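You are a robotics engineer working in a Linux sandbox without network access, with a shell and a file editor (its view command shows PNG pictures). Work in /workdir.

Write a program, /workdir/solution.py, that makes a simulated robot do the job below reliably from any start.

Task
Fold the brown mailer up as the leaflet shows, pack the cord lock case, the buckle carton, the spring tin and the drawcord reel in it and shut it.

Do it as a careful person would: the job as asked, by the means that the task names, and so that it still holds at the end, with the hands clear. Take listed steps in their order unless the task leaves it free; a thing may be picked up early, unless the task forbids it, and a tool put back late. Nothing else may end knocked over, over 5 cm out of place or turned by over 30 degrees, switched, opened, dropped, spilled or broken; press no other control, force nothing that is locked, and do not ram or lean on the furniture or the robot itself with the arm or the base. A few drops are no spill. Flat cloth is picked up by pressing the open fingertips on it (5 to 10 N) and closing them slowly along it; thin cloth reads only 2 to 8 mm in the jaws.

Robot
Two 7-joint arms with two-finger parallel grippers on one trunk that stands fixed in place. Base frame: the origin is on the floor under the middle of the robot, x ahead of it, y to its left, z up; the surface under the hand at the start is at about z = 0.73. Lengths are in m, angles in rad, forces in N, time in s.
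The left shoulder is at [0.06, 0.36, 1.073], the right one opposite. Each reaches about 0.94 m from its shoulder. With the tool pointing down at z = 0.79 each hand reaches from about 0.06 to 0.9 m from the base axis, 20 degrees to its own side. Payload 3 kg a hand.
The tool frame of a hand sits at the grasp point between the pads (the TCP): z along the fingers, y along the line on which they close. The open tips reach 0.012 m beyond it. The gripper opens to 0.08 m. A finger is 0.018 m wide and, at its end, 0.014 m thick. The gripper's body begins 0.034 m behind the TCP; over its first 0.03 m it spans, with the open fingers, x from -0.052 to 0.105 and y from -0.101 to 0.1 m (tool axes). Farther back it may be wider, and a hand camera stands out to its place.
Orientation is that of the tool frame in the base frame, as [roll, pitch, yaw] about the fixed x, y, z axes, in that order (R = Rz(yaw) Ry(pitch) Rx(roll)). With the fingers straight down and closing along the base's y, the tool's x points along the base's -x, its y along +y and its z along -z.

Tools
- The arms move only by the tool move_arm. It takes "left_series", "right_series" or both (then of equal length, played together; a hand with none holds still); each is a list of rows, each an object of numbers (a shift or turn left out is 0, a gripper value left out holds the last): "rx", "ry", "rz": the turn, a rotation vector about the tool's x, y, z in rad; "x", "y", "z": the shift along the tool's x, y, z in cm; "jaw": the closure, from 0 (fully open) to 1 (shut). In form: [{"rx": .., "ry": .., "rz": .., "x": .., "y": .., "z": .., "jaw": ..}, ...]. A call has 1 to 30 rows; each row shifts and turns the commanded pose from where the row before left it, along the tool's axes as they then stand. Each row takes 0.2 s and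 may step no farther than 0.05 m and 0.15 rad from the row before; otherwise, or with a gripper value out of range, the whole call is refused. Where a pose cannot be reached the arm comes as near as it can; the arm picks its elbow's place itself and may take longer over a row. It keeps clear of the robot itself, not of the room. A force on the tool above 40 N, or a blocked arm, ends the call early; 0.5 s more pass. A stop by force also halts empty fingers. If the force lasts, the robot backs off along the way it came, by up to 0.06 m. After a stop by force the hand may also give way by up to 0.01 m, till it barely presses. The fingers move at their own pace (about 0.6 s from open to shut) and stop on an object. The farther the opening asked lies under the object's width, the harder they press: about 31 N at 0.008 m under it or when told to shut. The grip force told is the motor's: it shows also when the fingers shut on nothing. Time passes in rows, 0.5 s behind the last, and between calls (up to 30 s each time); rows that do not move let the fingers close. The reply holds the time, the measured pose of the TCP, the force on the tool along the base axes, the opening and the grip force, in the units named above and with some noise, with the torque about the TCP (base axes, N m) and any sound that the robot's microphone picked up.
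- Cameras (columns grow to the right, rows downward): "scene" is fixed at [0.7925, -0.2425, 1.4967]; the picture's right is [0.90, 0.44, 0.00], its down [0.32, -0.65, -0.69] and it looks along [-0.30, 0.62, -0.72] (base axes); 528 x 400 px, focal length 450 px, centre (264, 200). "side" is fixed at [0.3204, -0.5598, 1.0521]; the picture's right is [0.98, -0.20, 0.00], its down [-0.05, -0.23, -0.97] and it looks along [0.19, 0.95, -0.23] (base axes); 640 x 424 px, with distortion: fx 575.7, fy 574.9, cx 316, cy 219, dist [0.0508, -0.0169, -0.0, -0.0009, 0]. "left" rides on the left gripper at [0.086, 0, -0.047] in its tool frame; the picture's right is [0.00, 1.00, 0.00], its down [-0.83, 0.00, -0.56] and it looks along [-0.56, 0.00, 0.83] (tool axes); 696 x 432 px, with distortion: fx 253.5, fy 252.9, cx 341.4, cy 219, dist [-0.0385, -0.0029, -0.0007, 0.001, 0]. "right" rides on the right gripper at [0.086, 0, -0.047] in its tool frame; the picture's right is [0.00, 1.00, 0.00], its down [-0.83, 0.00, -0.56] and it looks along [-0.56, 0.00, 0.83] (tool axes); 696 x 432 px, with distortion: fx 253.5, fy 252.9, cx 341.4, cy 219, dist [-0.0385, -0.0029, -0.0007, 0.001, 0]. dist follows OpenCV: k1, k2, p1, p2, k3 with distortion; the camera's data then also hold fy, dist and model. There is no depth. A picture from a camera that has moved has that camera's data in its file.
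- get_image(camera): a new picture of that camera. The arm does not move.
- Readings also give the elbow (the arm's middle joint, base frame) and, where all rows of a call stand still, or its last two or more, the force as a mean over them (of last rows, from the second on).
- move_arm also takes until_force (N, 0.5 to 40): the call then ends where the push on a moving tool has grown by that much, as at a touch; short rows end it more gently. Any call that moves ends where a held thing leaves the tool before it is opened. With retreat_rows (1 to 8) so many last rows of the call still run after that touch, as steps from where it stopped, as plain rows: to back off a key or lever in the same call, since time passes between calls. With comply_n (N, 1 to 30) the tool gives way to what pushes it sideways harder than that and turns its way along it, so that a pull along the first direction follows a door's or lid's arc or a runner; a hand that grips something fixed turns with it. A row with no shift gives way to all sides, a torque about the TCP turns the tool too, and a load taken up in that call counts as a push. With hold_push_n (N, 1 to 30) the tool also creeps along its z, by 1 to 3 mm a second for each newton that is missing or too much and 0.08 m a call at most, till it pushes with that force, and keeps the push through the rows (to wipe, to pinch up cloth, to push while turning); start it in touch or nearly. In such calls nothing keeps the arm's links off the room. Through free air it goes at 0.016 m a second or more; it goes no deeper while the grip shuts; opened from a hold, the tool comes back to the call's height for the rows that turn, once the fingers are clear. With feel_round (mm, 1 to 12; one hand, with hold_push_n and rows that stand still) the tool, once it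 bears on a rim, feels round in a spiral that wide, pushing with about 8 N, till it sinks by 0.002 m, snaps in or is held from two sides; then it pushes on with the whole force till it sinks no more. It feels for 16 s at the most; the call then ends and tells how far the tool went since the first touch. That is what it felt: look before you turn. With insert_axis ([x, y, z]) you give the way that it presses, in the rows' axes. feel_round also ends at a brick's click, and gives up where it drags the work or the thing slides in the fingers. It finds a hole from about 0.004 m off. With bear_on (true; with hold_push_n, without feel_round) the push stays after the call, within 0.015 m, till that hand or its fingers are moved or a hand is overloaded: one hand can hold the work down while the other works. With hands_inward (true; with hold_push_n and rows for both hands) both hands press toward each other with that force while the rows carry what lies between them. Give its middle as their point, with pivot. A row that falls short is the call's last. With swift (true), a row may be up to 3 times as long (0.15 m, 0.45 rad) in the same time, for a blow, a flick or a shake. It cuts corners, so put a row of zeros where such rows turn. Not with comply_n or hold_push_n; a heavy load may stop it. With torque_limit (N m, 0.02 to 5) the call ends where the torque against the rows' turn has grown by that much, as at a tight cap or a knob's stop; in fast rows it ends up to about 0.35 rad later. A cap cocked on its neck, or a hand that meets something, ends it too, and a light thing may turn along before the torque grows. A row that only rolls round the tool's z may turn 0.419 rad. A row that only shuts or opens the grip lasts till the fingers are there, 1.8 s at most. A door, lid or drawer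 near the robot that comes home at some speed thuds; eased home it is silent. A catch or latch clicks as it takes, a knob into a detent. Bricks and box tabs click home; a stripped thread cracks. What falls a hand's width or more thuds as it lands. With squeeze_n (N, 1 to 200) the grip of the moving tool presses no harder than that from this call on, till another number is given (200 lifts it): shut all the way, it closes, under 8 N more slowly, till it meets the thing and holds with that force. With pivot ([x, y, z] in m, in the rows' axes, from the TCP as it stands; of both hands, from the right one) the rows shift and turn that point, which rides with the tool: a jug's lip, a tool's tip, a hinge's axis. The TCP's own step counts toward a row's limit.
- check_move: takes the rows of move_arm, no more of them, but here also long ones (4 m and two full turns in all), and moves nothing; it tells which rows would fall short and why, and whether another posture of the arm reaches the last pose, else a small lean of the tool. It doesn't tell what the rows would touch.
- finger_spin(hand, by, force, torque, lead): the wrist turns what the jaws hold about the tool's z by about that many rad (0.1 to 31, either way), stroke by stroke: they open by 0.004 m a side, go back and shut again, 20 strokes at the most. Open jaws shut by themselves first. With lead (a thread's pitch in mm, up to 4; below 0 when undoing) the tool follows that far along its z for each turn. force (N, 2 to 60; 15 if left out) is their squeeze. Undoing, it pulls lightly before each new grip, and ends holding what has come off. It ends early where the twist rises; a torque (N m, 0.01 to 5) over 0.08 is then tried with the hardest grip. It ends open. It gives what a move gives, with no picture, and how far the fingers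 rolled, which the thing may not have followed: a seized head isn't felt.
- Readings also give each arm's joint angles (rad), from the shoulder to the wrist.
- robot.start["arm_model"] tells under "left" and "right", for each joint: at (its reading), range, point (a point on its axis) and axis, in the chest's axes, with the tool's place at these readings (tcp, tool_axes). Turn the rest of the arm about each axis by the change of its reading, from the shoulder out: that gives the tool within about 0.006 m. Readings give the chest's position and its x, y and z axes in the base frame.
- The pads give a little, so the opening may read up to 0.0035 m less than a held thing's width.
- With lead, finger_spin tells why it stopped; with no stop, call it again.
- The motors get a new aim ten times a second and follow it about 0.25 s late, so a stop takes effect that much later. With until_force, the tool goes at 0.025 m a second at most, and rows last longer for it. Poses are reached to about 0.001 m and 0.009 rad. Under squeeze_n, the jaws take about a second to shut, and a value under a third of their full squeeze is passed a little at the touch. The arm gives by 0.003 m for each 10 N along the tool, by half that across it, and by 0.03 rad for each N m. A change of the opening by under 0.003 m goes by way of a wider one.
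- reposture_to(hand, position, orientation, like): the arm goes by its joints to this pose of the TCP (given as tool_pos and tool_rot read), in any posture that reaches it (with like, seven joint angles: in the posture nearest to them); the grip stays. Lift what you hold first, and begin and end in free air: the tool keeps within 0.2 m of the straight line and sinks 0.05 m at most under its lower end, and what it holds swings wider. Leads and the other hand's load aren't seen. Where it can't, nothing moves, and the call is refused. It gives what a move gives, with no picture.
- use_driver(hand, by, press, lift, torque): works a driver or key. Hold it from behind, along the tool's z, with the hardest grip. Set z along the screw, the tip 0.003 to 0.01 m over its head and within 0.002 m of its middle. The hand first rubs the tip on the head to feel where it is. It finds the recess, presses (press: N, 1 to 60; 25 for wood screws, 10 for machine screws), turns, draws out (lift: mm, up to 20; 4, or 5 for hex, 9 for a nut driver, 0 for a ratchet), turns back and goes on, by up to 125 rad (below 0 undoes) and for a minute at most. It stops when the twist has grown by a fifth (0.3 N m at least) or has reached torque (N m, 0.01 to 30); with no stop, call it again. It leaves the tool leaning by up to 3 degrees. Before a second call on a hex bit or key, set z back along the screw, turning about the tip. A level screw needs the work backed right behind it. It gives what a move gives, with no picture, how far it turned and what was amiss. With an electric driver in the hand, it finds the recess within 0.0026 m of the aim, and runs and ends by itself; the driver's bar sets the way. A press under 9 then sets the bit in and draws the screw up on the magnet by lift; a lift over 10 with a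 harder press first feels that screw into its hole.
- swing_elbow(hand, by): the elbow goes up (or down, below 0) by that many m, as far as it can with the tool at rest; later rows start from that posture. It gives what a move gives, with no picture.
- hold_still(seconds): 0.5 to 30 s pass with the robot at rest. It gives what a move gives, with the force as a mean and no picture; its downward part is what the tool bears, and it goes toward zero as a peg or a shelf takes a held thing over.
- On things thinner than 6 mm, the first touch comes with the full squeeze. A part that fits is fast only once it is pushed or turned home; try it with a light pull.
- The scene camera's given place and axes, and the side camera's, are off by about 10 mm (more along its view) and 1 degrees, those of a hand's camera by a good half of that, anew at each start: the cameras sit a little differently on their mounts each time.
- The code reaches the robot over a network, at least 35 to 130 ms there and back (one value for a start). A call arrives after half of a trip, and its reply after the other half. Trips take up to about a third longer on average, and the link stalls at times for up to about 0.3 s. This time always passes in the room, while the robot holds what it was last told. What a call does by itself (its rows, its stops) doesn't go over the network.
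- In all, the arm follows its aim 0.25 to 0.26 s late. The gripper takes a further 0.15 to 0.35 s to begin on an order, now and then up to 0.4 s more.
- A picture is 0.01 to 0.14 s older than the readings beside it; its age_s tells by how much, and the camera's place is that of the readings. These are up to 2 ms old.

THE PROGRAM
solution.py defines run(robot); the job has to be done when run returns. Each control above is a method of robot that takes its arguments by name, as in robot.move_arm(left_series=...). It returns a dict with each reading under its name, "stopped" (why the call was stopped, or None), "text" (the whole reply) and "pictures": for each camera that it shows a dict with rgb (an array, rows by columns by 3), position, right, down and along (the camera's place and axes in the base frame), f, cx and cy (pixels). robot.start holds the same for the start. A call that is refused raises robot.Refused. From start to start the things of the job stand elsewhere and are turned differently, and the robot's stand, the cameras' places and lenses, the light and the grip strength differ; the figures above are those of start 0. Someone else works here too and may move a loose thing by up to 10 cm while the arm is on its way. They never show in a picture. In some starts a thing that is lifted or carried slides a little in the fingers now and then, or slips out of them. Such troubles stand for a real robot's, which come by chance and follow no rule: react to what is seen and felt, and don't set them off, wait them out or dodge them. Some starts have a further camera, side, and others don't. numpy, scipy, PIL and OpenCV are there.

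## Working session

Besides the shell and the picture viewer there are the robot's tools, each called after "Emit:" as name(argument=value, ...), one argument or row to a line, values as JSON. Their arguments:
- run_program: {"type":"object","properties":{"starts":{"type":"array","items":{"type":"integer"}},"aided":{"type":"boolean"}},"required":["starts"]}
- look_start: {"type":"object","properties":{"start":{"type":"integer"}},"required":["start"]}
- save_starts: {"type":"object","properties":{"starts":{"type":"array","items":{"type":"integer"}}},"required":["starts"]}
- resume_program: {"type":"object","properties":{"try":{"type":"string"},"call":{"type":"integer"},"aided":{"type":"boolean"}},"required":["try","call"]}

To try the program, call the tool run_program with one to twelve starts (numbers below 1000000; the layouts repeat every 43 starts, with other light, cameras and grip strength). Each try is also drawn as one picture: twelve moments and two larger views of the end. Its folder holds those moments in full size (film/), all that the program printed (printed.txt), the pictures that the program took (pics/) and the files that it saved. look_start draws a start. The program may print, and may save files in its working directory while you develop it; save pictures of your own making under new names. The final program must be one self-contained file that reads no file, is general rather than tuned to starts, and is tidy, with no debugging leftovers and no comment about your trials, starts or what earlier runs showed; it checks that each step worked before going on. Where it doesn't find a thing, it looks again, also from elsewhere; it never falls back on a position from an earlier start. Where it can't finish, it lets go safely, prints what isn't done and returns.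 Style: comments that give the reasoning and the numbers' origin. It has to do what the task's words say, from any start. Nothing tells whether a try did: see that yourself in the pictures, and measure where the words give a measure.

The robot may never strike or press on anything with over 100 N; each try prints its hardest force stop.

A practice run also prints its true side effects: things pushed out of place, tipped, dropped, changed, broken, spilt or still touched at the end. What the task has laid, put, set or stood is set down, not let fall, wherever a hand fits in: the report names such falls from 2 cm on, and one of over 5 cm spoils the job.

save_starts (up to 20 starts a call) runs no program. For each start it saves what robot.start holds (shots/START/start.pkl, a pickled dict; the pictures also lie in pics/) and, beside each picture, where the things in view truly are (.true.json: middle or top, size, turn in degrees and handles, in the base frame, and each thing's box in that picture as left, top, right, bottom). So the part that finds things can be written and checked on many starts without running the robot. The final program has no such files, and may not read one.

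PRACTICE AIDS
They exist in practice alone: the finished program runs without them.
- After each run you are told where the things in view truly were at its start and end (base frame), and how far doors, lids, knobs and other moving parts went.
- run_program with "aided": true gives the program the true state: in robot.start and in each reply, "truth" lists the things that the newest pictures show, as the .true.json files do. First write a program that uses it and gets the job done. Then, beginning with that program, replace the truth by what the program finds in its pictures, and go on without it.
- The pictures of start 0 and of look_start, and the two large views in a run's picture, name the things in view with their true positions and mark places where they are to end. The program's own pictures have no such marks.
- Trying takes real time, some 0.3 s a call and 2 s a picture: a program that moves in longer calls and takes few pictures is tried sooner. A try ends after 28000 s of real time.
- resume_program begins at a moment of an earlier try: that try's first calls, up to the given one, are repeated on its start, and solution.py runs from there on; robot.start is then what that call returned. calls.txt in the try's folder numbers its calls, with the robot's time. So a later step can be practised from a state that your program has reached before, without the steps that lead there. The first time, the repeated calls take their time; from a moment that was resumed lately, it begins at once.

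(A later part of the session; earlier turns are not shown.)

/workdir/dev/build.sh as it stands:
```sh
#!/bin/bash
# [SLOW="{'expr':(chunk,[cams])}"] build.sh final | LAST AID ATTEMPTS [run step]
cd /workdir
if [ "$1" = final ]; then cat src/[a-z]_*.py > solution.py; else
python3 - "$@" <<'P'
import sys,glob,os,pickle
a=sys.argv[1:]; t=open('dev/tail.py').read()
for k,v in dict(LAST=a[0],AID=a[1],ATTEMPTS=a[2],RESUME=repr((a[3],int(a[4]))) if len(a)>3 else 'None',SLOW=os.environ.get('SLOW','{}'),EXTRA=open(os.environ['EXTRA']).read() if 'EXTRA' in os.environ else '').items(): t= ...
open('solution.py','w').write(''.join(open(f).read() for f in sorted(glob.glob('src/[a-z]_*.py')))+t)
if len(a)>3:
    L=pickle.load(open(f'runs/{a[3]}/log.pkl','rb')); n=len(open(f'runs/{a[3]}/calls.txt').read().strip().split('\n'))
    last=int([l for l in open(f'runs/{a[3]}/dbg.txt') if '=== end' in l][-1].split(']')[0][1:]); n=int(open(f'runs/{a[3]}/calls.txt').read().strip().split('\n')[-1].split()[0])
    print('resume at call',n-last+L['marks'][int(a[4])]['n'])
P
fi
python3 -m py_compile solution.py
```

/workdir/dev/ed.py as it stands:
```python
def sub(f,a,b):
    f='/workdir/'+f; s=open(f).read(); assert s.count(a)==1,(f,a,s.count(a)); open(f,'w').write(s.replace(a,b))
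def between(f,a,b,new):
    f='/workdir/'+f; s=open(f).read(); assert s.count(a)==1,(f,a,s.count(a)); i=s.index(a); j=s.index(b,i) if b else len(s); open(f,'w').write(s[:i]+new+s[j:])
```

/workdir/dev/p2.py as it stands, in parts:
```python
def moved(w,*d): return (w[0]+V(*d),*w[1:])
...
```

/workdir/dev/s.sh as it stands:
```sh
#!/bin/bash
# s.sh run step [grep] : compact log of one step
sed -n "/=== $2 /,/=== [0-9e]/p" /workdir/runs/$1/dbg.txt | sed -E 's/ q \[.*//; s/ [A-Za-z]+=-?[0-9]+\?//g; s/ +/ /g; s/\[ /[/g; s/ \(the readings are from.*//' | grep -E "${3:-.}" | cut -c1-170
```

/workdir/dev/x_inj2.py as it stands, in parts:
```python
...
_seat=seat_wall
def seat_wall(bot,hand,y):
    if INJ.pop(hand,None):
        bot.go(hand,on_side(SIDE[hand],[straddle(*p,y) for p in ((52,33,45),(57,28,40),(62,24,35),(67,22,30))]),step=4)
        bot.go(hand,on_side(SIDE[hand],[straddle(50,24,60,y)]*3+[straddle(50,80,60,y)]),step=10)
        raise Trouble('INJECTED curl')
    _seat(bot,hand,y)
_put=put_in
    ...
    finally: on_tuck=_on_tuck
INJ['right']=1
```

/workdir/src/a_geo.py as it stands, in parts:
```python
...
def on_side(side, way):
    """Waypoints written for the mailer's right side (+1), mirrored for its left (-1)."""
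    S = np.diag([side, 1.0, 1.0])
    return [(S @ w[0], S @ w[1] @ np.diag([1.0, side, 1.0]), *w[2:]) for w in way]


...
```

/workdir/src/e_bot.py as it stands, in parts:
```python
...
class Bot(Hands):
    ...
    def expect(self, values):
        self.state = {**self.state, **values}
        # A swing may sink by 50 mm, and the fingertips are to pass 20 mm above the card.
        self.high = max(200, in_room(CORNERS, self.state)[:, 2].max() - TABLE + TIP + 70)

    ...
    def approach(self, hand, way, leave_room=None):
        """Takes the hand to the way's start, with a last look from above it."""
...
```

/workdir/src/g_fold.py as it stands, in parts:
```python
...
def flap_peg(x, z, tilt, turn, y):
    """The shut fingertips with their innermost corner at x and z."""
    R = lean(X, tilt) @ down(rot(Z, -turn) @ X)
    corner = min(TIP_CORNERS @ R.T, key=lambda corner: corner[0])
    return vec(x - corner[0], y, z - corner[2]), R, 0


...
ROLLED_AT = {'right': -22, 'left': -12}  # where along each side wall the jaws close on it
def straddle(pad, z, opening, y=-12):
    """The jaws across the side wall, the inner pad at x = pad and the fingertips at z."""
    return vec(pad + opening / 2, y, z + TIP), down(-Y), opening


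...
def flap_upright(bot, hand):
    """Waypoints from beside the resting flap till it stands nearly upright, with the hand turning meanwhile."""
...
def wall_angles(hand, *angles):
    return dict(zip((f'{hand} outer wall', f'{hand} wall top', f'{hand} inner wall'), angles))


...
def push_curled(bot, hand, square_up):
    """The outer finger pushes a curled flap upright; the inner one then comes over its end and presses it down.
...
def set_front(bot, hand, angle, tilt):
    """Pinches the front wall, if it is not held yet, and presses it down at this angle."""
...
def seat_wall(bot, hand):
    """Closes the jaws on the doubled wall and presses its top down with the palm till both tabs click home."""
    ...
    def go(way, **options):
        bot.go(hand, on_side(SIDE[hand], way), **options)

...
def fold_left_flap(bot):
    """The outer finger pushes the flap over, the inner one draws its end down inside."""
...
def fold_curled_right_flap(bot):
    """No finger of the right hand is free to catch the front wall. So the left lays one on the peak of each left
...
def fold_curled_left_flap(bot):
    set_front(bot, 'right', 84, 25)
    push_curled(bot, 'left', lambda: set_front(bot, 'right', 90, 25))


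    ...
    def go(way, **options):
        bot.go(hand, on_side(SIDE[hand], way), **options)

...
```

```bash
cd /workdir/dev && python3 - <<'E'
from ed import *
between('src/g_fold.py','def fold_left_flap(bot):','def fold_curled_right_flap(bot):','''def fold_left_flap(bot):
    """The outer finger pushes the flap over, the inner one draws its end down inside."""
    up = flap_upright(bot, 'left') + [flap_peg(*p) for p in ((128, 93, 35, 60, -20), (120, 94, 32, 90, -12),
                                                             (107, 95, 26, 90, -12), (95, 96, 18, 90, -12))]
    # The upright front wall digs its ear into the flap and would jam it. Nudged in, the ear lets the flap spring up behind it.
    nudge = [straddle(x, z, 0, -27) for x, z in ((132, 100), (132, 41), (102, 32), (102, 32), (120, 45), (132, 100))]
    over = [straddle(*p) for p in ((90, 98, 50), (72, 88, 50), (60, 76, 50), (50, 63, 55))]
    inside = [straddle(*p) for p in ((48, 50, 55), (47, 44, 50), (47, 35, 50))]
    bot.approach('left', on_side(-1, nudge + up + over + inside))
    bot.go('left', on_side(-1, nudge[1:]), step=12)
    bot.go('left', on_side(-1, [moved(up[0], z=55), up[0]]))
    bot.go('left', on_side(-1, up[1:]), step=12)
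    bot.expect(wall_angles('left', 90, 90, 30))
    bot.go('left', on_side(-1, over), step=8)
    bot.go('left', on_side(-1, inside), step=5)


''')
E
grep -n "def between" -A8 ed.py; sed -n '/^def fold_left_flap/,/^def roll_right/p' ../src/g_fold.py
```

```text
3:def between(f,a,b,new):
4-    f='/workdir/'+f; s=open(f).read(); assert s.count(a)==1,(f,a,s.count(a)); i=s.index(a); j=s.index(b,i) if b else len(s); open(f,'w').write(s[:i]+new+s[j:])
def fold_left_flap(bot):
    """The outer finger pushes the flap over, the inner one draws its end down inside."""
    up = flap_upright(bot, 'left') + [flap_peg(*p) for p in ((128, 93, 35, 60, -20), (120, 94, 32, 90, -12),
                                                             (107, 95, 26, 90, -12), (95, 96, 18, 90, -12))]
    # The upright front wall digs its ear into the flap and would jam it. Nudged in, the ear lets the flap spring up behind it.
    nudge = [straddle(x, z, 0, -27) for x, z in ((132, 100), (132, 41), (102, 32), (102, 32), (120, 45), (132, 100))]
    over = [straddle(*p) for p in ((90, 98, 50), (72, 88, 50), (60, 76, 50), (50, 63, 55))]
    inside = [straddle(*p) for p in ((48, 50, 55), (47, 44, 50), (47, 35, 50))]
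    bot.approach('left', on_side(-1, nudge + up + over + inside))
    bot.go('left', on_side(-1, nudge[1:]), step=12)
    bot.go('left', on_side(-1, [moved(up[0], z=55), up[0]]))
    bot.go('left', on_side(-1, up[1:]), step=12)
    bot.expect(wall_angles('left', 90, 90, 30))
    bot.go('left', on_side(-1, over), step=8)
    bot.go('left', on_side(-1, inside), step=5)


def fold_curled_right_flap(bot):
    """No finger of the right hand is free to catch the front wall. So the left lays one on the peak of each left
    ear (61 mm high), presses with about 18 N, and draws both walls upright by closing its jaws."""
    def on_ears(z, opening):
        return on_side(-1, [touching(vec(87, 0, z), sideways(82), (-9, 0, TIP), opening)])[0]

    def square_up():
        bot.go('left', [on_ears(*p) for p in [*np.linspace((53, 80), (48, 44), 7), (48, 44), (48, 44)]])

    bring(bot, bot.place)
    bot.approach('left', [moved(on_ears(100, 80), -30), on_ears(64, 80), on_ears(48, 44)])
    bot.holding['left'] = 'ears'
    bot.go('left', [on_ears(64, 80)], step=25)
    bot.go('left', [on_ears(55, 80)], step=2)
    bot.expect({'left outer wall': 18})
    push_curled(bot, 'right', square_up)


def fold_curled_left_flap(bot):
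    set_front(bot, 'right', 84, 25)
    push_curled(bot, 'left', lambda: set_front(bot, 'right', 90, 25))


def roll_right(bot):
```

```bash
cd /workdir/dev && python3 - <<'E'
from ed import *
sub('src/g_fold.py','''def fold_curled_left_flap(bot):
    set_front(bot, 'right', 84, 25)
    push_curled(bot, 'left', lambda: set_front(bot, 'right', 90, 25))
''','''def fold_curled_left_flap(bot):
    push_curled(bot, 'left', lambda: set_front(bot, 'right', 90, 25))
''')
E
cd .. && SLOW="{\"fn=='fold_left_flap'\":(1,[])}" dev/build.sh 8 0 1 076_start180 8; cat dev/tail.py | head -120
```

```text
resume at call 217


# ================= DEV ONLY =================
import pickle, time, json, os, sys, linecache
SLOW = __SLOW__
np.set_printoptions(precision=1, suppress=True, linewidth=200)
LAST = __LAST__
RESUME = __RESUME__
AID = __AID__
TN = {'front wall': 'front', 'back wall': 'back', 'tuck flap': 'tuck', 'left lid wing': 'left wing', 'right lid wing': 'right wing'}
AB = {'base': 'R', 'front': 'F', 'back': 'B', 'lid': 'L', 'tuck': 'T'}
for s_ in ('left', 'right'):
    for a_, b_ in (('outer wall', 'O'), ('wall top', 'P'), ('inner wall', 'I'), ('front ear', 'fe'), ('back ear', 'be'), ('wing', 'W')): AB[s_ + ' ' + a_] = s_[0] + b_
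DBG = []
def dbg(*a): DBG.append(' '.join(map(str, a)))
_print = print
print = dbg
class Count:
    def __init__(s, robot): s._r = robot; s.n = 0; s.Refused = robot.Refused; s.start = robot.start; s.T = {}; s.fresh = set(); s.note(robot.start); s.clock = 0
    def note(s, r):
        t = r.get('truth') or []; t = t['things'] if isinstance(t, dict) else t
        s.T.update({x['name']: x for x in t}); s.fresh = {x['name'] for x in t}; s.clock = float((re.search(r'(?:clock|time)\D{0,4}([\d.]+)', r.get('text', '')) or [0, s.__dict__.get('clock', 0)])[1])
    def __getattr__(s, name):
        def call(**kw):
            s.n += 1; r = getattr(s._r, name)(**kw); s.note(r)
            notes = [l for l in r['text'].split('\n') if l and not l.startswith(('clock', 'left_', 'right_', 'chest', 'left joints allow', 'right joints allow', 'stopped', 'stops so far', 'picture'))]
            hard = [l for l in notes if l.startswith('hardest press')]
            if hard == s.__dict__.get('hard', []): notes = [l for l in notes if l not in hard]
            elif hard: s.hard = hard
            if notes and name != 'get_image': dbg(f'[{s.n}] NOTE', notes)
            if r.get('stopped'): dbg(f'[{s.n}] STOP', r['stopped'][:150])
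            return r
        return call
    def true(s):
        m = s.T.get('brown mailer')
        if not m: return None
        st = {'x': m['centre'][0] * 1000, 'y': m['centre'][1] * 1000, 'yaw': m['yaw'], 'base': m['tilt']}
        for n, t in s.T.items():
            k = TN.get(n[13:], n[13:])
            if 'now' in t and k in AB: st[k] = t['now']
        return st
_Bot = Bot
class Bot(_Bot):
    def say(s, *a): dbg(f'[{s.robot.n}]', *a)
    def angles(s, hand):
        t = s.robot.true()
        if not t: return ''
        m = s.robot.T['brown mailer']; R, o = s.frame[hand]; d = R.T @ (np.array(m['centre']) * 1000 - o)
        return ' '.join(f"{AB[k]}={v:.0f}{'' if any(TN.get(n[13:], n[13:]) == k for n in s.robot.fresh) else '?'}" for k, v in t.items() if k in AB and k != 'base' and abs(v) > 2.5) + f" M({d[0]:.0f},{d[1]:.0f},{d[2]:.0f}) y{wrap(m['yaw'] - np.degrees(np.arctan2(R[1, 0], R[0, 0]))):.0f} t{m['tilt']}"
    def together(s, ways, *a, **kw):
        f = sys._getframe(1)
        while f.f_code.co_name in ('go', 'grip', 'shift', 'rise', 'together'): f = f.f_back
        src = linecache.getline('solution.py', f.f_lineno).strip(); n = len(next(iter(ways.values())))
        for key, (chunk, cams) in SLOW.items():
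            if not kw.pop('whole', 0) and n > chunk and eval(key, {'fn': f.f_code.co_name, 'src': src, 'n': n, **f.f_locals}):
                for i in range(0, n, chunk):
                    s.together({h: w[i:i + chunk] for h, w in ways.items()}, *a, **kw)
                    for c in cams: s.robot.get_image(camera=c); s.say("      pic", s.angles("left"))
                return
        try: super().together(ways, *a, **kw)
        finally:
            for h in ways: s.say('   ', f'{f.f_code.co_name}:{f.f_lineno}', h[0], np.round(s.pose(h)[0]).astype(int), 'e', s.short(h), 'F', s.force(h), 'w', round(s.width(h), 1), '|', s.angles(h), 'q', np.array2string(s.joints(h)[0], precision=2))
    def swing(s, hand, way, leave_room=None):
        s.lastplan = None
        try: super().swing(hand, way, leave_room)
        except Exception: s.say('   swing FAILED', hand, s.lastplan and s.lastplan[1], s.joints(hand)); raise
        q, c = s.lastplan
        s.say('   swing', hand[0], f'cost {c:.1f}', q[0], '' if np.abs(q[0] - s.joints(hand)[0]).max() < 0.15 else f'DIFFERS {s.joints(hand)[0]}')
    def plan(s, *a):
        s.lastplan = super().plan(*a); return s.lastplan
    def shot(s, hand, picture=None):
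        picture = s.robot.get_image(camera=hand)['pictures'][hand]
        s.taken.append(dict(n=s.robot.n, hand=hand, reply={k: v for k, v in s.reply.items() if k.startswith(('left', 'right'))}, true=s.robot.true(), things={k: v for k, v in s.robot.T.items() if k in ITEMS}))
        return super().shot(hand, picture)
    def report(s, t, share, prior, doubt, hands):
        e = {k: wrap(s.state.get(k, 0) - t.get(k, 0)) if k not in 'xy' else s.state[k] - t[k] for k in s.state}
        d = rot(Z, -t['yaw']) @ vec(e['x'], e['y'], 0)
        s.say('LOOK', ''.join(h[0] for h in hands), f"{share:.2f} err({d[0]:.1f},{d[1]:.1f}) {e['yaw']:.1f}", ' '.join(f'{AB[k]}{s.state[k]:.0f}({e[k]:+.0f})' for k in e if k in AB and (abs(e[k]) > 2.5 or k in doubt)))
        return e, d
    def look(s, hands, doubt=None):
        prior = dict(s.state); t0 = time.time(); fail = None
        try: super().look(hands, doubt)
        except Trouble as e: fail = e
        t = s.robot.true(); s.looks.append(dict(n=s.robot.n, count=len(hands), prior=prior, doubt=doubt or {}, got=dict(s.state), share=SHARE[0]))
        if t:
            e, d = s.report(t, SHARE[0], prior, doubt or {}, hands)
            if AID and (fail or np.abs(d).max() > 4 or abs(e['yaw']) > 2.5 or any(abs(e[k]) > 12 and not ('ear' in k and min(s.state[k], t.get(k, 0)) > 55) for k in (doubt or {}))):
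                s.say('!!! AIDED', fail); fail = None; s.expect({k: v for k, v in t.items() if k in 'x y yaw' or k in (doubt or {})})
                for h in hands: s.set_frame(h, s.state)
        else: s.say('LOOK', f'{SHARE[0]:.2f}', {AB.get(k, k): round(v) for k, v in s.state.items()})
        if fail: raise fail
    def spot(s, name, shots, area):
        ok = super().spot(name, shots, area); t = s.robot.T.get(name)
        if ok and t: i = s.items[name]; s.say('SPOT', name, f"({i['x']:.0f},{i['y']:.0f}) err({i['x'] - t['centre'][0] * 1000:.1f},{i['y'] - t['centre'][1] * 1000:.1f}) {0 if is_round(name) else wrap(2 * (i['yaw'] - t['yaw'])) / 2:.0f} score {i['score']:.2f}")
        else: s.say('SPOT', name, ok and s.items[name])
        return ok
SHARE = [0]; _fit = fit_mailer
def fit_mailer(*a):
    r = _fit(*a); SHARE[0] = r[1]; return r
KEEP = ('casts', 'gripped_at', 'shunned', 'came_from', 'aim', 'frame', 'room', 'high', 'mount', 'state', 'items', 'holding', 'packed', 'settled', 'first_place', 'place')
def run(robot):
    t0 = time.time(); r = Count(robot); first = 0
    if RESUME:
        log = pickle.load(open(f'/workdir/runs/{RESUME[0]}/log.pkl', 'rb')); first = RESUME[1]
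        r.start = {**robot.start, **log['model']}
    bot = Bot(r); bot.taken = []; bot.looks = []; marks = {}
    if RESUME:
        m = log['marks'][first]; room = Room.__new__(Room); room.__dict__ = m['room']; m['room'] = room; r.T = {**m.pop('T'), **r.T}; m.pop('n'); bot.__dict__.update(m)
    try:
        for number, (name, step) in list(enumerate(STEPS))[first:LAST + 1]:
            bot.say(f'=== {number} {name} t={r.clock:.0f} real {time.time() - t0:.0f}')
            if number: marks[number] = pickle.loads(pickle.dumps({**{k: getattr(bot, k) for k in KEEP}, 'room': bot.room.__dict__, 'T': r.T, 'n': r.n}))
            if not achieve(bot, name, step): print('Not done:', name); break
            if number == 0:
                bot.say('room', bot.room.edge, bot.room.wall, bot.room.foot(bot.place['y']), bot.first_place, bot.place, bot.mount)
                if r.true(): bot.report(r.true(), 0, {}, {}, '')
        else:
            if LAST + 1 < len(STEPS): marks[LAST + 1] = pickle.loads(pickle.dumps({**{k: getattr(bot, k) for k in KEEP}, 'room': bot.room.__dict__, 'T': r.T, 'n': r.n}))
    finally:
        bot.say(f'=== end t={r.clock:.0f} real {time.time() - t0:.0f}', bot.angles('left'))
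```

Emit:
resume_program(
  try="076_start180",
  call=217,
  aided=true,
)

```text
start 180: the program ran to its end; ended at 512 s after 50 calls; force stops 0; side effects: none; picture: runs/086_start180/film.png
truly, at the start (base frame, m): brown mailer middle [0.415, 0.18, 0.731], turned -114.0 degrees; cord lock case middle [0.704, 0.323, 0.741], turned 119.0 degrees; brown mailer inside top [0.419, 0.178, 0.733], turned -114.0 degrees; buckle carton middle [0.596, 0.391, 0.74], turned 163.0 degrees; spring tin middle [0.559, 0.487, 0.74], turned -5.0 degrees; drawcord reel middle [0.634, 0.507, 0.74], turned 32.0 degrees; brown mailer back wall middle [0.493, 0.145, 0.731], turned to -0.0 degrees (shut 90.0, open 0.0); brown mailer right back ear middle [0.444, 0.041, 0.731], turned to 0.0 degrees (shut 90.0, open 0.0); brown mailer left inner wall middle [0.492, 0.35, 0.731], turned to 0.0 degrees (shut 90.0, open 0.0); brown mailer right lid wing middle [0.526, 0.016, 0.731], turned to 0.0 degrees (shut 90.0, open 0.0); brown mailer left front ear middle [0.387, 0.318, 0.731], turned to -0.0 degrees (shut 90.0, open 0.0); brown mailer lid middle [0.568, 0.111, 0.731], turned to -0.0 degrees (shut 90.0, open 0.0); brown mailer left wall top middle [0.479, 0.321, 0.731], turned to 0.0 degrees (shut 90.0, open 0.0); brown mailer right outer wall middle [0.365, 0.068, 0.731], turned to -0.0 degrees (shut 90.0, open 0.0); brown mailer right wall top middle [0.352, 0.039, 0.731], turned to 0.0 degrees (shut 90.0, open 0.0); brown mailer left outer wall middle [0.466, 0.291, 0.731], turned to -0.0 degrees (shut 90.0, open 0.0)
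truly, at the end (base frame, m): brown mailer middle [0.485, 0.083, 0.731], turned -90.0 degrees; cord lock case middle [0.704, 0.323, 0.741], turned 119.0 degrees; brown mailer inside top [0.489, 0.083, 0.733], turned -90.0 degrees; buckle carton middle [0.596, 0.391, 0.74], turned 163.0 degrees; spring tin middle [0.559, 0.487, 0.74], turned -5.0 degrees; drawcord reel middle [0.634, 0.507, 0.74], turned 32.0 degrees; brown mailer tuck flap middle [0.553, 0.084, 0.922], turned to 0.6 degrees (shut 90.0, open 0.0); brown mailer left lid wing middle [0.548, 0.187, 0.844], turned to -0.5 degrees (shut 90.0, open 0.0); brown mailer lid middle [0.548, 0.084, 0.843], turned to 1.4 degrees (shut 90.0, open 0.0); brown mailer left wall top middle [0.484, 0.173, 0.79], turned to 88.0 degrees (shut 90.0, open 0.0); brown mailer left inner wall middle [0.484, 0.17, 0.761], turned to 91.2 degrees (shut 90.0, open 0.0); brown mailer left outer wall middle [0.484, 0.177, 0.761], turned to 89.5 degrees (shut 90.0, open 0.0); brown mailer left front ear middle [0.453, 0.173, 0.759], turned to 89.5 degrees (shut 90.0, open 0.0); brown mailer left back ear middle [0.517, 0.173, 0.761], turned to 89.4 degrees (shut 90.0, open 0.0); brown mailer right lid wing middle [0.549, -0.02, 0.844], turned to -1.3 degrees (shut 90.0, open 0.0); brown mailer front wall middle [0.429, 0.083, 0.76], turned to 89.6 degrees (shut 90.0, open 0.0)
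truly, parts that move: brown mailer back wall turns from 90 (shut) to 0 (open) degrees: -0 at the start, -0.1 to 88.5 on the way, 85.2 at the end; brown mailer right back ear turns from 90 (shut) to 0 (open) degrees: 0 at the start, 0 to 146.6 on the way, 89.4 at the end; brown mailer left inner wall turns from 90 (shut) to 0 (open) degrees: 0 at the start, 0 to 107.1 on the way, 91.2 at the end; brown mailer right lid wing turns from 90 (shut) to 0 (open) degrees: 0 at the start, -1.6 to 1.3 on the way, -1.3 at the end; brown mailer left front ear turns from 90 (shut) to 0 (open) degrees: -0 at the start, -0 to 111.2 on the way, 89.5 at the end; brown mailer lid turns from 90 (shut) to 0 (open) degrees: -0 at the start, -0.2 to 7.8 on the way, 1.4 at the end; brown mailer left wall top turns from 90 (shut) to 0 (open) degrees: 0 at the start, 0 to 92.5 on the way, 88 at the end; brown mailer right outer wall turns from 90 (shut) to 0 (open) degrees: -0 at the start, -0 to 91.5 on the way, 89.5 at the end
[50] === end t=512 real 68 B=85? rbe=89? lI=91 lfe=90 lP=88
```

```bash
cd /workdir && dev/s.sh 086_start180 8 | cut -c1-170 | sed -E 's/r(be|fe|O|P|I)=[0-9]+ //g' | head -48; dev/build.sh 8 0 1 085_start197 8
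```

```text
[0] === 8 rolling in the left wall t=0 real 0
[1] swing r cost 0.8 [1. -0. -0.2 2.2 -0. 1. -0.8] DIFFERS [1.1 -0. -0.4 2.2 -0. 1. -0.8]
[2] LOOK r 1.00 err(-0.4,-0.1) -0.3 lfe73(+6)
[3] approach:1018 r [68 -53 101] e [-0.4 -0.3 -1.4] F [0.2 0.3 0.3] w 50.3 | B=85 F=89 M(0,0,1) y0 t0
[4] pinch:1527 r [68 -54 51] e [0.8 -0.3 -0.2] F [0.6 0.1 -0.8] w 50.3 | B=85 lfe=67 F=89 M(0,0,1) y0 t0
[5] pinch:1528 r [68 -54 51] e [0.6 -0.1 0.1] F [0.6 -1.6 1.6] w 2.8 | B=85 lfe=67 F=90 M(0,1,2) y0 t0
[6] set_front:1870 r [68 -56 48] e [0.7 0.9 3. ] F [1.1 -0.3 8.2] w 2.8 | B=85 lfe=67 F=90 M(0,1,2) y0 t0
[7] swing l cost 5.7 [0.8 -0.4 -0.4 2.5 -0.2 0.9 0.5] 
[8] LOOK l 0.99 err(-0.3,0.7) -0.2 lfe73(+6)
[9] approach:1018 l [-132 -27 112] e [0.4 1.2 1.5] F [-0.3 -0.2 0.7] w 0.1 | lfe=67 lbe=74 F=90 M(0,-1,2) y0 t0
[10] fold_left_flap:1965 l [-132 -27 53] e [-1. -0.1 -0.2] F [0.2 0.3 0.8] w 0.1 | lfe=67 lO=8 lbe=74 F=90 M(0,-1,2) y0 t0
[11] fold_left_flap:1965 l [-102 -27 44] e [0.6 0.5 0.2] F [-0.1 0.7 0.6] w 0.1 | lfe=111 lO=18 lbe=74 F=90 M(0,-1,1) y0 t0
[12] fold_left_flap:1965 l [-102 -27 44] e [0.4 0.5 0.1] F [-0.3 0.8 1.3] w 0.1 | lfe=111 lO=18 lbe=74 F=90 M(0,-1,1) y0 t0
[13] fold_left_flap:1965 l [-120 -27 57] e [-0.2 -0. 0.1] F [0.5 -0.8 0. ] w 0.1 | lfe=80 lO=18 lbe=74 F=90 M(0,-1,2) y0 t0
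[14] fold_left_flap:1965 l [-132 -27 112] e [0.2 -0.1 -0.4] F [-0. -0.3 -0.5] w 0.1 | lfe=80 F=90 M(0,-1,2) y0 t0
[15] fold_left_flap:1966 l [-244 -28 113] e [-0.1 -0.6 -0.3] F [-0.1 1. -0.5] w 0.1 | B=85 F=90 M(0,-1,2) y0 t0
[16] fold_left_flap:1966 l [-244 -28 58] e [0.2 0.4 0.2] F [0.3 -0. 0.6] w 0.1 | B=85 lO=18 F=90 M(0,-1,2) y0 t0
[17] fold_left_flap:1967 l [-244 -28 18] e [-0.1 -0.1 0.9] F [0.6 -1. -0.2] w 0.1 | B=85 lO=18 F=90 M(0,-1,2) y0 t0
[18] fold_left_flap:1967 l [-219 -28 18] e [-0.5 -0.2 -0.6] F [-0.2 0.6 -1.1] w 0.1 | lfe=80 lO=18 F=90 M(0,-1,2) y0 t0
[19] fold_left_flap:1967 l [-209 -28 40] e [-0.7 0.3 0.7] F [-0.5 0.6 -0.5] w 0.1 | lfe=80 lP=3 lO=23 F=89 M(0,-1,2) y-1 t0
[20] fold_left_flap:1967 l [-195 -28 61] e [-0.2 -0.3 0.6] F [0.4 0.6 0.4] w 0.1 | lI=4 lfe=83 lP=4 lO=33 F=89 M(0,0,2) y-1 t0
[21] fold_left_flap:1967 l [-177 -28 79] e [-0.5 0.7 1. ] F [0.4 0.4 -0.1] w 0.1 | lI=3 lfe=85 lP=3 lO=46 F=89 M(0,0,2) y-1 t0
[22] fold_left_flap:1967 l [-157 -28 93] e [-1.1 -0. 0.2] F [-0.5 -0.7 -0.5] w 0.1 | lI=3 lfe=87 lP=3 lO=58 F=89 M(0,0,2) y-1 t0
[23] fold_left_flap:1967 l [-154 -25 93] e [-0.3 0.3 0.4] F [0.3 -0. 0.3] w 0.1 | lfe=87 lP=3 lO=64 F=89 M(0,0,2) y-1 t0
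[24] fold_left_flap:1967 l [-148 -20 94] e [0.3 -0.4 -0.7] F [-0.6 0. -1. ] w 0.1 | lfe=88 lP=3 lO=68 F=89 M(0,0,2) y-1 t0
[25] fold_left_flap:1967 l [-138 -12 97] e [-0.3 0.4 0.4] F [-1.3 0.2 0. ] w 0.1 | lfe=88 lP=3 lO=72 F=89 M(0,0,2) y-1 t0
[26] fold_left_flap:1967 l [-124 -12 100] e [-0.1 0. 0.5] F [-0.4 0.7 0.5] w 0.1 | lI=3 lfe=89 lP=4 lO=80 F=89 M(0,0,2) y-1 t0
[27] fold_left_flap:1967 l [-112 -12 103] e [-0. -0.2 0.4] F [-0.8 -0.3 -1.3] w 0.1 | lI=3 lfe=89 lP=4 lO=87 F=89 M(0,0,2) y-1 t0
[28] fold_left_flap:1969 l [-115 -12 110] e [0.6 0.5 1.9] F [-1.3 1.1 1.2] w 49.3 | lI=12 lfe=90 lP=14 lO=90 F=89 M(0,-1,1) y-1 t0
[29] fold_left_flap:1969 l [-97 -12 100] e [-1.9 -0.7 0.4] F [-2.8 1. 1.1] w 49.3 | lI=14 lfe=90 lP=39 lO=90 F=89 M(0,-1,2) y0 t0
[30] fold_left_flap:1969 l [-85 -12 88] e [-0.3 -0.5 1.2] F [-1.6 0.5 2. ] w 49.2 | lI=10 lfe=90 lP=61 lO=90 lbe=90 F=89 M(0,0,1) y-1 t0
[31] fold_left_flap:1969 l [-78 -12 75] e [0. -0.5 0.9] F [-0.1 -0.7 0.5] w 55.7 | lI=10 lfe=90 lP=78 lO=90 lbe=90 F=89 M(0,0,1) y-1 t0
[32] fold_left_flap:1970 l [-76 -12 62] e [-0.1 -0.5 1.6] F [0.4 -0.1 2.6] w 55.3 | lI=14 lfe=90 lP=90 lO=90 lbe=90 F=89 M(0,0,1) y-1 t0
[33] fold_left_flap:1970 l [-72 -12 56] e [-0.5 -0.8 1.5] F [-0.2 -0.4 1.4] w 50.3 | lI=20 lfe=90 lP=91 lO=90 lbe=90 F=89 M(0,0,1) y-1 t0
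[34] fold_left_flap:1970 l [-72 -12 47] e [-0.3 -0.6 1.7] F [-0.9 -0.9 1.9] w 50.3 | lI=29 lfe=90 lP=92 lO=90 lbe=90 F=90 M(0,-1,1) y-1 t0
[35] seat_wall:1883 l [-87 -12 34] e [0.1 -0.5 1.2] F [2.2 -0.7 3.2] w 19.1 | lI=79 lfe=89 lP=86 lO=89 lbe=89 F=90 M(-1,-1,1) y-1 t0
[36] seat_wall:1884 l [-88 -12 32] e [0.4 -0.3 3.6] F [1.5 -3.8 8.3] w 16.1 | lI=93 lfe=90 lP=76 lO=90 lbe=90 F=89 M(-1,0,1) y-1 t0
[37] seat_wall:1886 l [-88 -12 32] e [-0.1 -0.2 3.5] F [-0. -1.7 7.1] w 15.8 | lI=94 lfe=90 lP=76 lO=89 lbe=89 F=89 M(-1,0,1) y-1 t0
[38] STOP stopped in row 1 (left hand): the held thing left the tool; the commanded pose is now the measured one
[39] after_stop:757 r [68 -56 48] e [0.9 1.1 2.8] F [2.6 -0.1 7.4] w 2.8 | lI=107 lfe=90 lP=73 lO=90 lbe=90 F=90 M(0,2,1) y-1 t0
[40] NOTE ['heard: click, click']
[40] after_stop:758 l [-88 -12 32] e [-1.1 0.3 2.1] F [-3.7 0.1 2.7] w 9.3 | lI=100 lfe=90 lP=80 lO=90 lbe=90 F=90 M(0,0,1) y-1 t0
[40] seat_wall:1903 l [-88 -12 32] e [-1.1 0.3 2.1] F [-3.7 0.1 2.7] w 9.3 | lI=100 lfe=90 lP=80 lO=90 lbe=90 F=90 M(0,0,1) y-1 t0
[41] seat_wall:1904 l [-90 -12 24] e [0.4 0.7 3.3] F [1.2 -2.3 7.9] w 9.3 | lI=98 lfe=90 lP=82 lO=90 lbe=90 F=90 M(0,0,1) y-1 t0
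[42] seat_wall:1905 l [-90 -12 21] e [0.4 0.8 6.1] F [0.2 -4.2 17.6] w 9.3 | lI=97 lfe=90 lP=84 lO=90 lbe=90 F=90 M(0,0,1) y-1 t0
[43] seat_wall:1906 l [-90 -12 21] e [0.3 0.8 6.2] F [-0.6 -0.5 0.6] w 14.5 | lI=95 lfe=90 lP=84 lO=90 lbe=89 F=90 M(0,0,2) y-1 t0
[44] seat_wall:1907 l [-85 -12 37] e [-0.3 0.3 0.8] F [-0.1 -0.3 -0.1] w 29.6 | lI=91 lfe=90 lP=88 lO=90 lbe=89 F=90 M(0,0,2) y-1 t0
[45] release:1037 r [93 -55 117] e [0.3 0.6 -0.7] F [-0. -0.3 -0.6] w 49.5 | lI=91 lfe=90 lP=88 lO=90 lbe=89 F=90 M(-1,1,1) y-1 t0
resume at call 271
```

Emit:
resume_program(
  try="085_start197",
  call=271,
  aided=true,
)

```text
start 197: the program ran to its end; ended at 573 s after 31 calls; force stops 0; side effects: none; picture: runs/087_start197/film.png
truly, at the start (base frame, m): brown mailer middle [0.576, 0.192, 0.731], turned -145.0 degrees; cord lock case middle [0.604, 0.434, 0.741], turned 59.0 degrees; brown mailer inside top [0.579, 0.189, 0.733], turned -145.0 degrees; buckle carton middle [0.492, 0.437, 0.74], turned -101.0 degrees; spring tin middle [0.669, 0.526, 0.74], turned -33.0 degrees; drawcord reel middle [0.418, 0.452, 0.74], turned 98.0 degrees; brown mailer right back ear middle [0.529, 0.059, 0.731], turned to 0.0 degrees (shut 90.0, open 0.0); brown mailer right wall top middle [0.449, 0.104, 0.731], turned to 0.0 degrees (shut 90.0, open 0.0); brown mailer right inner wall middle [0.423, 0.086, 0.731], turned to 0.0 degrees (shut 90.0, open 0.0); brown mailer right outer wall middle [0.475, 0.123, 0.731], turned to -0.0 degrees (shut 90.0, open 0.0); brown mailer right lid wing middle [0.587, -0.005, 0.731], turned to 0.0 degrees (shut 90.0, open 0.0); brown mailer back wall middle [0.624, 0.122, 0.731], turned to -0.0 degrees (shut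 90.0, open 0.0); brown mailer right front ear middle [0.435, 0.196, 0.731], turned to -0.0 degrees (shut 90.0, open 0.0); liner ring middle [0.525, -0.165, 0.75], turned -90.0 degrees; brown mailer lid middle [0.671, 0.054, 0.731], turned to -0.0 degrees (shut 90.0, open 0.0); brown mailer front wall middle [0.529, 0.262, 0.731], turned to 0.0 degrees (shut 90.0, open 0.0)
truly, at the end (base frame, m): brown mailer middle [0.491, 0.12, 0.731], turned -89.0 degrees; cord lock case middle [0.604, 0.434, 0.741], turned 59.0 degrees; brown mailer inside top [0.495, 0.12, 0.733], turned -89.0 degrees; buckle carton middle [0.488, 0.434, 0.74], turned -99.0 degrees; spring tin middle [0.669, 0.526, 0.74], turned -33.0 degrees; drawcord reel middle [0.418, 0.452, 0.74], turned 98.0 degrees; brown mailer tuck flap middle [0.557, 0.121, 0.922], turned to 0.8 degrees (shut 90.0, open 0.0); brown mailer left lid wing middle [0.553, 0.224, 0.844], turned to -1.2 degrees (shut 90.0, open 0.0); brown mailer lid middle [0.554, 0.121, 0.843], turned to 3.8 degrees (shut 90.0, open 0.0); brown mailer left wall top middle [0.489, 0.211, 0.79], turned to 86.3 degrees (shut 90.0, open 0.0); brown mailer left inner wall middle [0.489, 0.207, 0.761], turned to 92.9 degrees (shut 90.0, open 0.0); brown mailer left outer wall middle [0.489, 0.214, 0.761], turned to 89.5 degrees (shut 90.0, open 0.0); brown mailer left front ear middle [0.458, 0.21, 0.759], turned to 89.5 degrees (shut 90.0, open 0.0); brown mailer left back ear middle [0.523, 0.211, 0.762], turned to 89.4 degrees (shut 90.0, open 0.0); brown mailer right lid wing middle [0.556, 0.018, 0.844], turned to -1.3 degrees (shut 90.0, open 0.0); brown mailer front wall middle [0.435, 0.12, 0.76], turned to 89.3 degrees (shut 90.0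, open 0.0)
truly, parts that move: brown mailer right back ear turns from 90 (shut) to 0 (open) degrees: 0 at the start, 0 to 90.1 on the way, 89.4 at the end; brown mailer right wall top turns from 90 (shut) to 0 (open) degrees: 0 at the start, 0 to 81.8 on the way, 81.8 at the end; brown mailer right inner wall turns from 90 (shut) to 0 (open) degrees: 0 at the start, 0 to 111.1 on the way, 97.4 at the end; brown mailer right outer wall turns from 90 (shut) to 0 (open) degrees: -0 at the start, -0 to 90.3 on the way, 89.5 at the end; brown mailer right lid wing turns from 90 (shut) to 0 (open) degrees: 0 at the start, -1.4 to 0 on the way, -1.3 at the end; brown mailer back wall turns from 90 (shut) to 0 (open) degrees: -0 at the start, -0 to 84 on the way, 84 at the end; brown mailer right front ear turns from 90 (shut) to 0 (open) degrees: -0 at the start, -0 to 89.8 on the way, 89.5 at the end; brown mailer lid turns from 90 (shut) to 0 (open) degrees: -0 at the start, -0 to 4.7 on the way, 3.8 at the end
[31] === end t=573 real 54 rbe=89? rP=82? rI=97? rO=90? B=84
```

```bash
cd /workdir && python3 - <<'E'
import re
s=open('src/g_fold.py').read()
s=s.replace("(102, 32), (102, 32), (120, 45)","(104, 32), (104, 32), (120, 45)")
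open('src/g_fold.py','w').write(s)
s=open('dev/x_inj2.py').read()
s=s.replace("def seat_wall(bot,hand,y):\n","def seat_wall(bot,hand):\n    y=ROLLED_AT[hand]\n").replace("_seat(bot,hand,y)","_seat(bot,hand)")
s=re.sub(r"PLAN=.*\n","PLAN={n:[{'right':1},{'left':1},{'right':1},{}][n%4] for n in range(43)}\n",s).replace("INJ['right']=1\n","")
open('dev/x_inj2.py','w').write(s)
E
EXTRA=dev/x_inj2.py dev/build.sh 16 0 6; cat dev/ov.sh; rm -rf bak/src_085; cp -r src bak/src_088
```

```text
#!/bin/bash
# overview of a batch: troubles, stops, notes
for d in /workdir/runs/$1*; do echo "--- $(basename $d) $(grep -m1 '] room' $d/dbg.txt | sed -E "s/np.float64//g; s/\{'left.*//; s/'//g; s/, yaw: -90//g" | cut -d' ' -f2-)"; awk '/===/{step=$3; if($3=="end")print substr($0,1,170); next} /^[a-zA-Z]|STOP|NOTE/{ if((step==7||step==8) && $0 ~ /STOP.*left the tool/) next; if($0 ~ /heard: click, click.\]/) next; sub(/; the commanded pose.*/,""); sub(/\(the readings.*/,""); print "  " step": " substr($0,1,140)}' $d/dbg.txt; done
```

Emit:
run_program(
  starts=[215,216,217,218,219,220,221,222,223,224,225,226],
  aided=true,
)

```text
start 215: the program ran to its end; ended at 774 s after 403 calls; force stops 0; side effects: none; picture: runs/088_start215/film.png
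truly, at the start (base frame, m): brown mailer middle [0.448, 0.131, 0.731], turned -64.0 degrees; cord lock case middle [0.448, 0.426, 0.741], turned 75.0 degrees; brown mailer inside top [0.451, 0.133, 0.733], turned -64.0 degrees; buckle carton middle [0.6, 0.409, 0.74], turned -19.0 degrees; spring tin middle [0.742, 0.546, 0.74], turned 11.0 degrees; drawcord reel middle [0.36, 0.527, 0.74], turned 147.0 degrees; brown mailer right back ear middle [0.572, 0.065, 0.731], turned to 0.0 degrees (shut 90.0, open 0.0); brown mailer right inner wall middle [0.529, -0.037, 0.731], turned to 0.0 degrees (shut 90.0, open 0.0); brown mailer right lid wing middle [0.644, 0.112, 0.731], turned to 0.0 degrees (shut 90.0, open 0.0); brown mailer right wall top middle [0.515, -0.008, 0.731], turned to 0.0 degrees (shut 90.0, open 0.0); brown mailer right outer wall middle [0.501, 0.021, 0.731], turned to -0.0 degrees (shut 90.0, open 0.0); brown mailer back wall middle [0.524, 0.168, 0.731], turned to -0.0 degrees (shut 90.0, open 0.0); brown mailer lid middle [0.598, 0.204, 0.731], turned to -0.0 degrees (shut 90.0, open 0.0); brown mailer right front ear middle [0.422, -0.008, 0.731], turned to -0.0 degrees (shut 90.0, open 0.0); brown mailer left inner wall middle [0.366, 0.299, 0.731], turned to 0.0 degrees (shut 90.0, open 0.0); liner ring middle [0.475, -0.165, 0.75], turned -90.0 degrees
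truly, at the end (base frame, m): brown mailer middle [0.481, 0.134, 0.731], turned -87.0 degrees; cord lock case middle [0.509, 0.154, 0.744], turned -87.0 degrees; brown mailer inside top [0.485, 0.134, 0.733], turned -87.0 degrees; buckle carton middle [0.461, 0.093, 0.743], turned 93.0 degrees; spring tin middle [0.51, 0.092, 0.743], turned -97.0 degrees; drawcord reel middle [0.455, 0.164, 0.743], turned 180.0 degrees; brown mailer right wall top middle [0.485, 0.044, 0.789], turned to 93.3 degrees (shut 90.0, open 0.0); brown mailer left wall top middle [0.477, 0.224, 0.79], turned to 88.0 degrees (shut 90.0, open 0.0); brown mailer right lid wing middle [0.49, 0.054, 0.768], turned to 94.9 degrees (shut 90.0, open 0.0); brown mailer left lid wing middle [0.482, 0.215, 0.768], turned to 93.3 degrees (shut 90.0, open 0.0); brown mailer right outer wall middle [0.485, 0.04, 0.761], turned to 89.5 degrees (shut 90.0, open 0.0); brown mailer left outer wall middle [0.476, 0.227, 0.761], turned to 89.5 degrees (shut 90.0, open 0.0); brown mailer left back ear middle [0.51, 0.225, 0.761], turned to 89.4 degrees (shut 90.0, open 0.0); brown mailer right inner wall middle [0.485, 0.047, 0.761], turned to 86.0 degrees (shut 90.0, open 0.0); brown mailer right front ear middle [0.454, 0.042, 0.76], turned to 89.5 degrees (shut 90.0, open 0.0); brown mailer left inner wall middle [0.477, 0.22, 0.761], turned to 91.3 degrees (shut 90.0, open 0.0)
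truly, parts that move: brown mailer right back ear turns from 90 (shut) to 0 (open) degrees: 0 at the start, 0 to 146.1 on the way, 89.5 at the end; brown mailer right inner wall turns from 90 (shut) to 0 (open) degrees: 0 at the start, 0 to 110.3 on the way, 86 at the end; brown mailer right lid wing turns from 90 (shut) to 0 (open) degrees: 0 at the start, -2.7 to 172 on the way, 94.9 at the end; brown mailer right wall top turns from 90 (shut) to 0 (open) degrees: 0 at the start, -0.6 to 97.6 on the way, 93.3 at the end; brown mailer right outer wall turns from 90 (shut) to 0 (open) degrees: -0 at the start, -0 to 92.2 on the way, 89.5 at the end; brown mailer back wall turns from 90 (shut) to 0 (open) degrees: -0 at the start, -0.1 to 91.3 on the way, 85.6 at the end; brown mailer lid turns from 90 (shut) to 0 (open) degrees: -0 at the start, -0.9 to 94.7 on the way, 94.6 at the end; brown mailer right front ear turns from 90 (shut) to 0 (open) degrees: -0 at the start, -0.1 to 94.7 on the way, 89.5 at the end
[403] === end t=773 real 588 rbe=90? rI=86 rW=95 rP=93 rO=90

start 216: the program ran to its end; ended at 753 s after 399 calls; force stops 0; side effects: none; picture: runs/088_start216/film.png
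truly, at the start (base frame, m): brown mailer middle [0.407, 0.123, 0.731], turned -76.0 degrees; cord lock case middle [0.71, 0.515, 0.741], turned -104.0 degrees; brown mailer inside top [0.411, 0.124, 0.733], turned -76.0 degrees; buckle carton middle [0.647, 0.332, 0.74], turned 173.0 degrees; spring tin middle [0.52, 0.343, 0.74], turned -155.0 degrees; drawcord reel middle [0.427, 0.523, 0.74], turned 56.0 degrees; brown mailer right back ear middle [0.516, 0.033, 0.731], turned to 0.0 degrees (shut 90.0, open 0.0); brown mailer right lid wing middle [0.596, 0.065, 0.731], turned to 0.0 degrees (shut 90.0, open 0.0); brown mailer back wall middle [0.489, 0.144, 0.731], turned to -0.0 degrees (shut 90.0, open 0.0); brown mailer lid middle [0.569, 0.165, 0.731], turned to -0.0 degrees (shut 90.0, open 0.0); brown mailer right outer wall middle [0.438, 0.004, 0.731], turned to -0.0 degrees (shut 90.0, open 0.0); brown mailer right wall top middle [0.446, -0.027, 0.731], turned to 0.0 degrees (shut 90.0, open 0.0); brown mailer right inner wall middle [0.454, -0.058, 0.731], turned to 0.0 degrees (shut 90.0, open 0.0); brown mailer tuck flap middle [0.646, 0.185, 0.731], turned to -0.0 degrees (shut 90.0, open 0.0); brown mailer right front ear middle [0.355, -0.008, 0.731], turned to -0.0 degrees (shut 90.0, open 0.0); brown mailer left lid wing middle [0.544, 0.265, 0.731], turned to 0.0 degrees (shut 90.0, open 0.0)
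truly, at the end (base frame, m): brown mailer middle [0.477, 0.089, 0.731], turned -91.0 degrees; cord lock case middle [0.507, 0.11, 0.744], turned 89.0 degrees; brown mailer inside top [0.481, 0.089, 0.733], turned -91.0 degrees; buckle carton middle [0.454, 0.05, 0.743], turned -92.0 degrees; spring tin middle [0.505, 0.045, 0.743], turned -151.0 degrees; drawcord reel middle [0.453, 0.123, 0.743], turned -35.0 degrees; brown mailer left wall top middle [0.479, 0.18, 0.79], turned to 88.4 degrees (shut 90.0, open 0.0); brown mailer right wall top middle [0.475, -0.001, 0.79], turned to 85.6 degrees (shut 90.0, open 0.0); brown mailer left lid wing middle [0.482, 0.17, 0.767], turned to 94.4 degrees (shut 90.0, open 0.0); brown mailer left outer wall middle [0.479, 0.183, 0.761], turned to 89.5 degrees (shut 90.0, open 0.0); brown mailer left inner wall middle [0.479, 0.176, 0.761], turned to 90.9 degrees (shut 90.0, open 0.0); brown mailer left back ear middle [0.511, 0.179, 0.76], turned to 89.5 degrees (shut 90.0, open 0.0); brown mailer left front ear middle [0.448, 0.18, 0.759], turned to 89.5 degrees (shut 90.0, open 0.0); brown mailer right lid wing middle [0.478, 0.009, 0.767], turned to 93.9 degrees (shut 90.0, open 0.0); brown mailer right outer wall middle [0.475, -0.004, 0.761], turned to 89.5 degrees (shut 90.0, open 0.0); brown mailer right inner wall middle [0.475, 0.003, 0.762], turned to 93.7 degrees (shut 90.0, open 0.0)
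truly, parts that move: brown mailer right back ear turns from 90 (shut) to 0 (open) degrees: 0 at the start, 0 to 143.2 on the way, 89.5 at the end; brown mailer right lid wing turns from 90 (shut) to 0 (open) degrees: 0 at the start, -0.5 to 172 on the way, 93.9 at the end; brown mailer back wall turns from 90 (shut) to 0 (open) degrees: -0 at the start, -0.1 to 91.3 on the way, 88.5 at the end; brown mailer lid turns from 90 (shut) to 0 (open) degrees: -0 at the start, -0.8 to 92.5 on the way, 92.5 at the end; brown mailer right outer wall turns from 90 (shut) to 0 (open) degrees: -0 at the start, -0 to 91.8 on the way, 89.5 at the end; brown mailer right wall top turns from 90 (shut) to 0 (open) degrees: 0 at the start, -0.4 to 98.4 on the way, 85.6 at the end; brown mailer right inner wall turns from 90 (shut) to 0 (open) degrees: 0 at the start, 0 to 110.8 on the way, 93.7 at the end; brown mailer tuck flap turns from 90 (shut) to 0 (open) degrees: -0 at the start, -2.2 to 108.4 on the way, 86.8 at the end
[399] === end t=753 real 598 rbe=90? rW=94 B=88? L=92? rO=90

start 217: the program ran to its end; ended at 768 s after 422 calls; force stops 0; side effects: none; picture: runs/088_start217/film.png
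truly, at the start (base frame, m): brown mailer middle [0.51, 0.026, 0.731], turned -126.0 degrees; cord lock case middle [0.656, 0.27, 0.741], turned 107.0 degrees; brown mailer inside top [0.513, 0.024, 0.733], turned -126.0 degrees; buckle carton middle [0.695, 0.405, 0.74], turned 92.0 degrees; spring tin middle [0.697, 0.487, 0.74], turned -139.0 degrees; drawcord reel middle [0.482, 0.315, 0.74], turned 57.0 degrees; brown mailer back wall middle [0.578, -0.024, 0.731], turned to -0.0 degrees (shut 90.0, open 0.0); brown mailer lid middle [0.645, -0.072, 0.731], turned to -0.0 degrees (shut 90.0, open 0.0); brown mailer left back ear middle [0.644, 0.07, 0.731], turned to 0.0 degrees (shut 90.0, open 0.0); brown mailer left lid wing middle [0.707, 0.011, 0.731], turned to 0.0 degrees (shut 90.0, open 0.0); brown mailer right back ear middle [0.51, -0.115, 0.731], turned to 0.0 degrees (shut 90.0, open 0.0); brown mailer right lid wing middle [0.585, -0.156, 0.731], turned to 0.0 degrees (shut 90.0, open 0.0); brown mailer tuck flap middle [0.709, -0.119, 0.731], turned to -0.0 degrees (shut 90.0, open 0.0); brown mailer left outer wall middle [0.582, 0.125, 0.731], turned to -0.0 degrees (shut 90.0, open 0.0); brown mailer right outer wall middle [0.438, -0.073, 0.731], turned to -0.0 degrees (shut 90.0, open 0.0); brown mailer left wall top middle [0.601, 0.151, 0.731], turned to 0.0 degrees (shut 90.0, open 0.0)
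truly, at the end (base frame, m): brown mailer middle [0.491, 0.032, 0.731], turned -91.0 degrees; cord lock case middle [0.521, 0.053, 0.744], turned 89.0 degrees; brown mailer inside top [0.495, 0.031, 0.733], turned -91.0 degrees; buckle carton middle [0.689, 0.421, 0.74], turned 103.0 degrees; spring tin middle [0.518, -0.013, 0.743], turned -118.0 degrees; drawcord reel middle [0.478, 0.356, 0.74], turned -18.0 degrees; brown mailer left lid wing middle [0.558, 0.133, 0.844], turned to -0.3 degrees (shut 90.0, open 0.0); rotor nut middle [0.445, -0.365, 0.741], turned -90.0 degrees; liner ring middle [0.525, -0.265, 0.75], turned -90.0 degrees; rotor middle [0.545, -0.4, 0.743], turned -78.0 degrees; brown mailer tuck flap middle [0.561, 0.03, 0.922], turned to 0.6 degrees (shut 90.0, open 0.0); brown mailer left wall top middle [0.493, 0.122, 0.79], turned to 88.0 degrees (shut 90.0, open 0.0)
truly, parts that move: brown mailer back wall turns from 90 (shut) to 0 (open) degrees: -0 at the start, -0 to 84.1 on the way, 84.1 at the end; brown mailer lid turns from 90 (shut) to 0 (open) degrees: -0 at the start, -0 to 10.9 on the way, 2.4 at the end; brown mailer left back ear turns from 90 (shut) to 0 (open) degrees: 0 at the start, 0 to 146.3 on the way, 89.4 at the end; brown mailer left lid wing turns from 90 (shut) to 0 (open) degrees: 0 at the start, -1.4 to 1.3 on the way, -0.3 at the end; brown mailer right back ear turns from 90 (shut) to 0 (open) degrees: 0 at the start, 0 to 141.7 on the way, 89.4 at the end; brown mailer right lid wing turns from 90 (shut) to 0 (open) degrees: 0 at the start, -0.5 to 1.6 on the way, -0.3 at the end; brown mailer tuck flap turns from 90 (shut) to 0 (open) degrees: -0 at the start, -0 to 2.1 on the way, 0.6 at the end; brown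 mailer left outer wall turns from 90 (shut) to 0 (open) degrees: -0 at the start, -0.4 to 90.4 on the way, 89.5 at the end
[422] === end t=768 real 541 B=84? lbe=89? rbe=89? lO=90? rO

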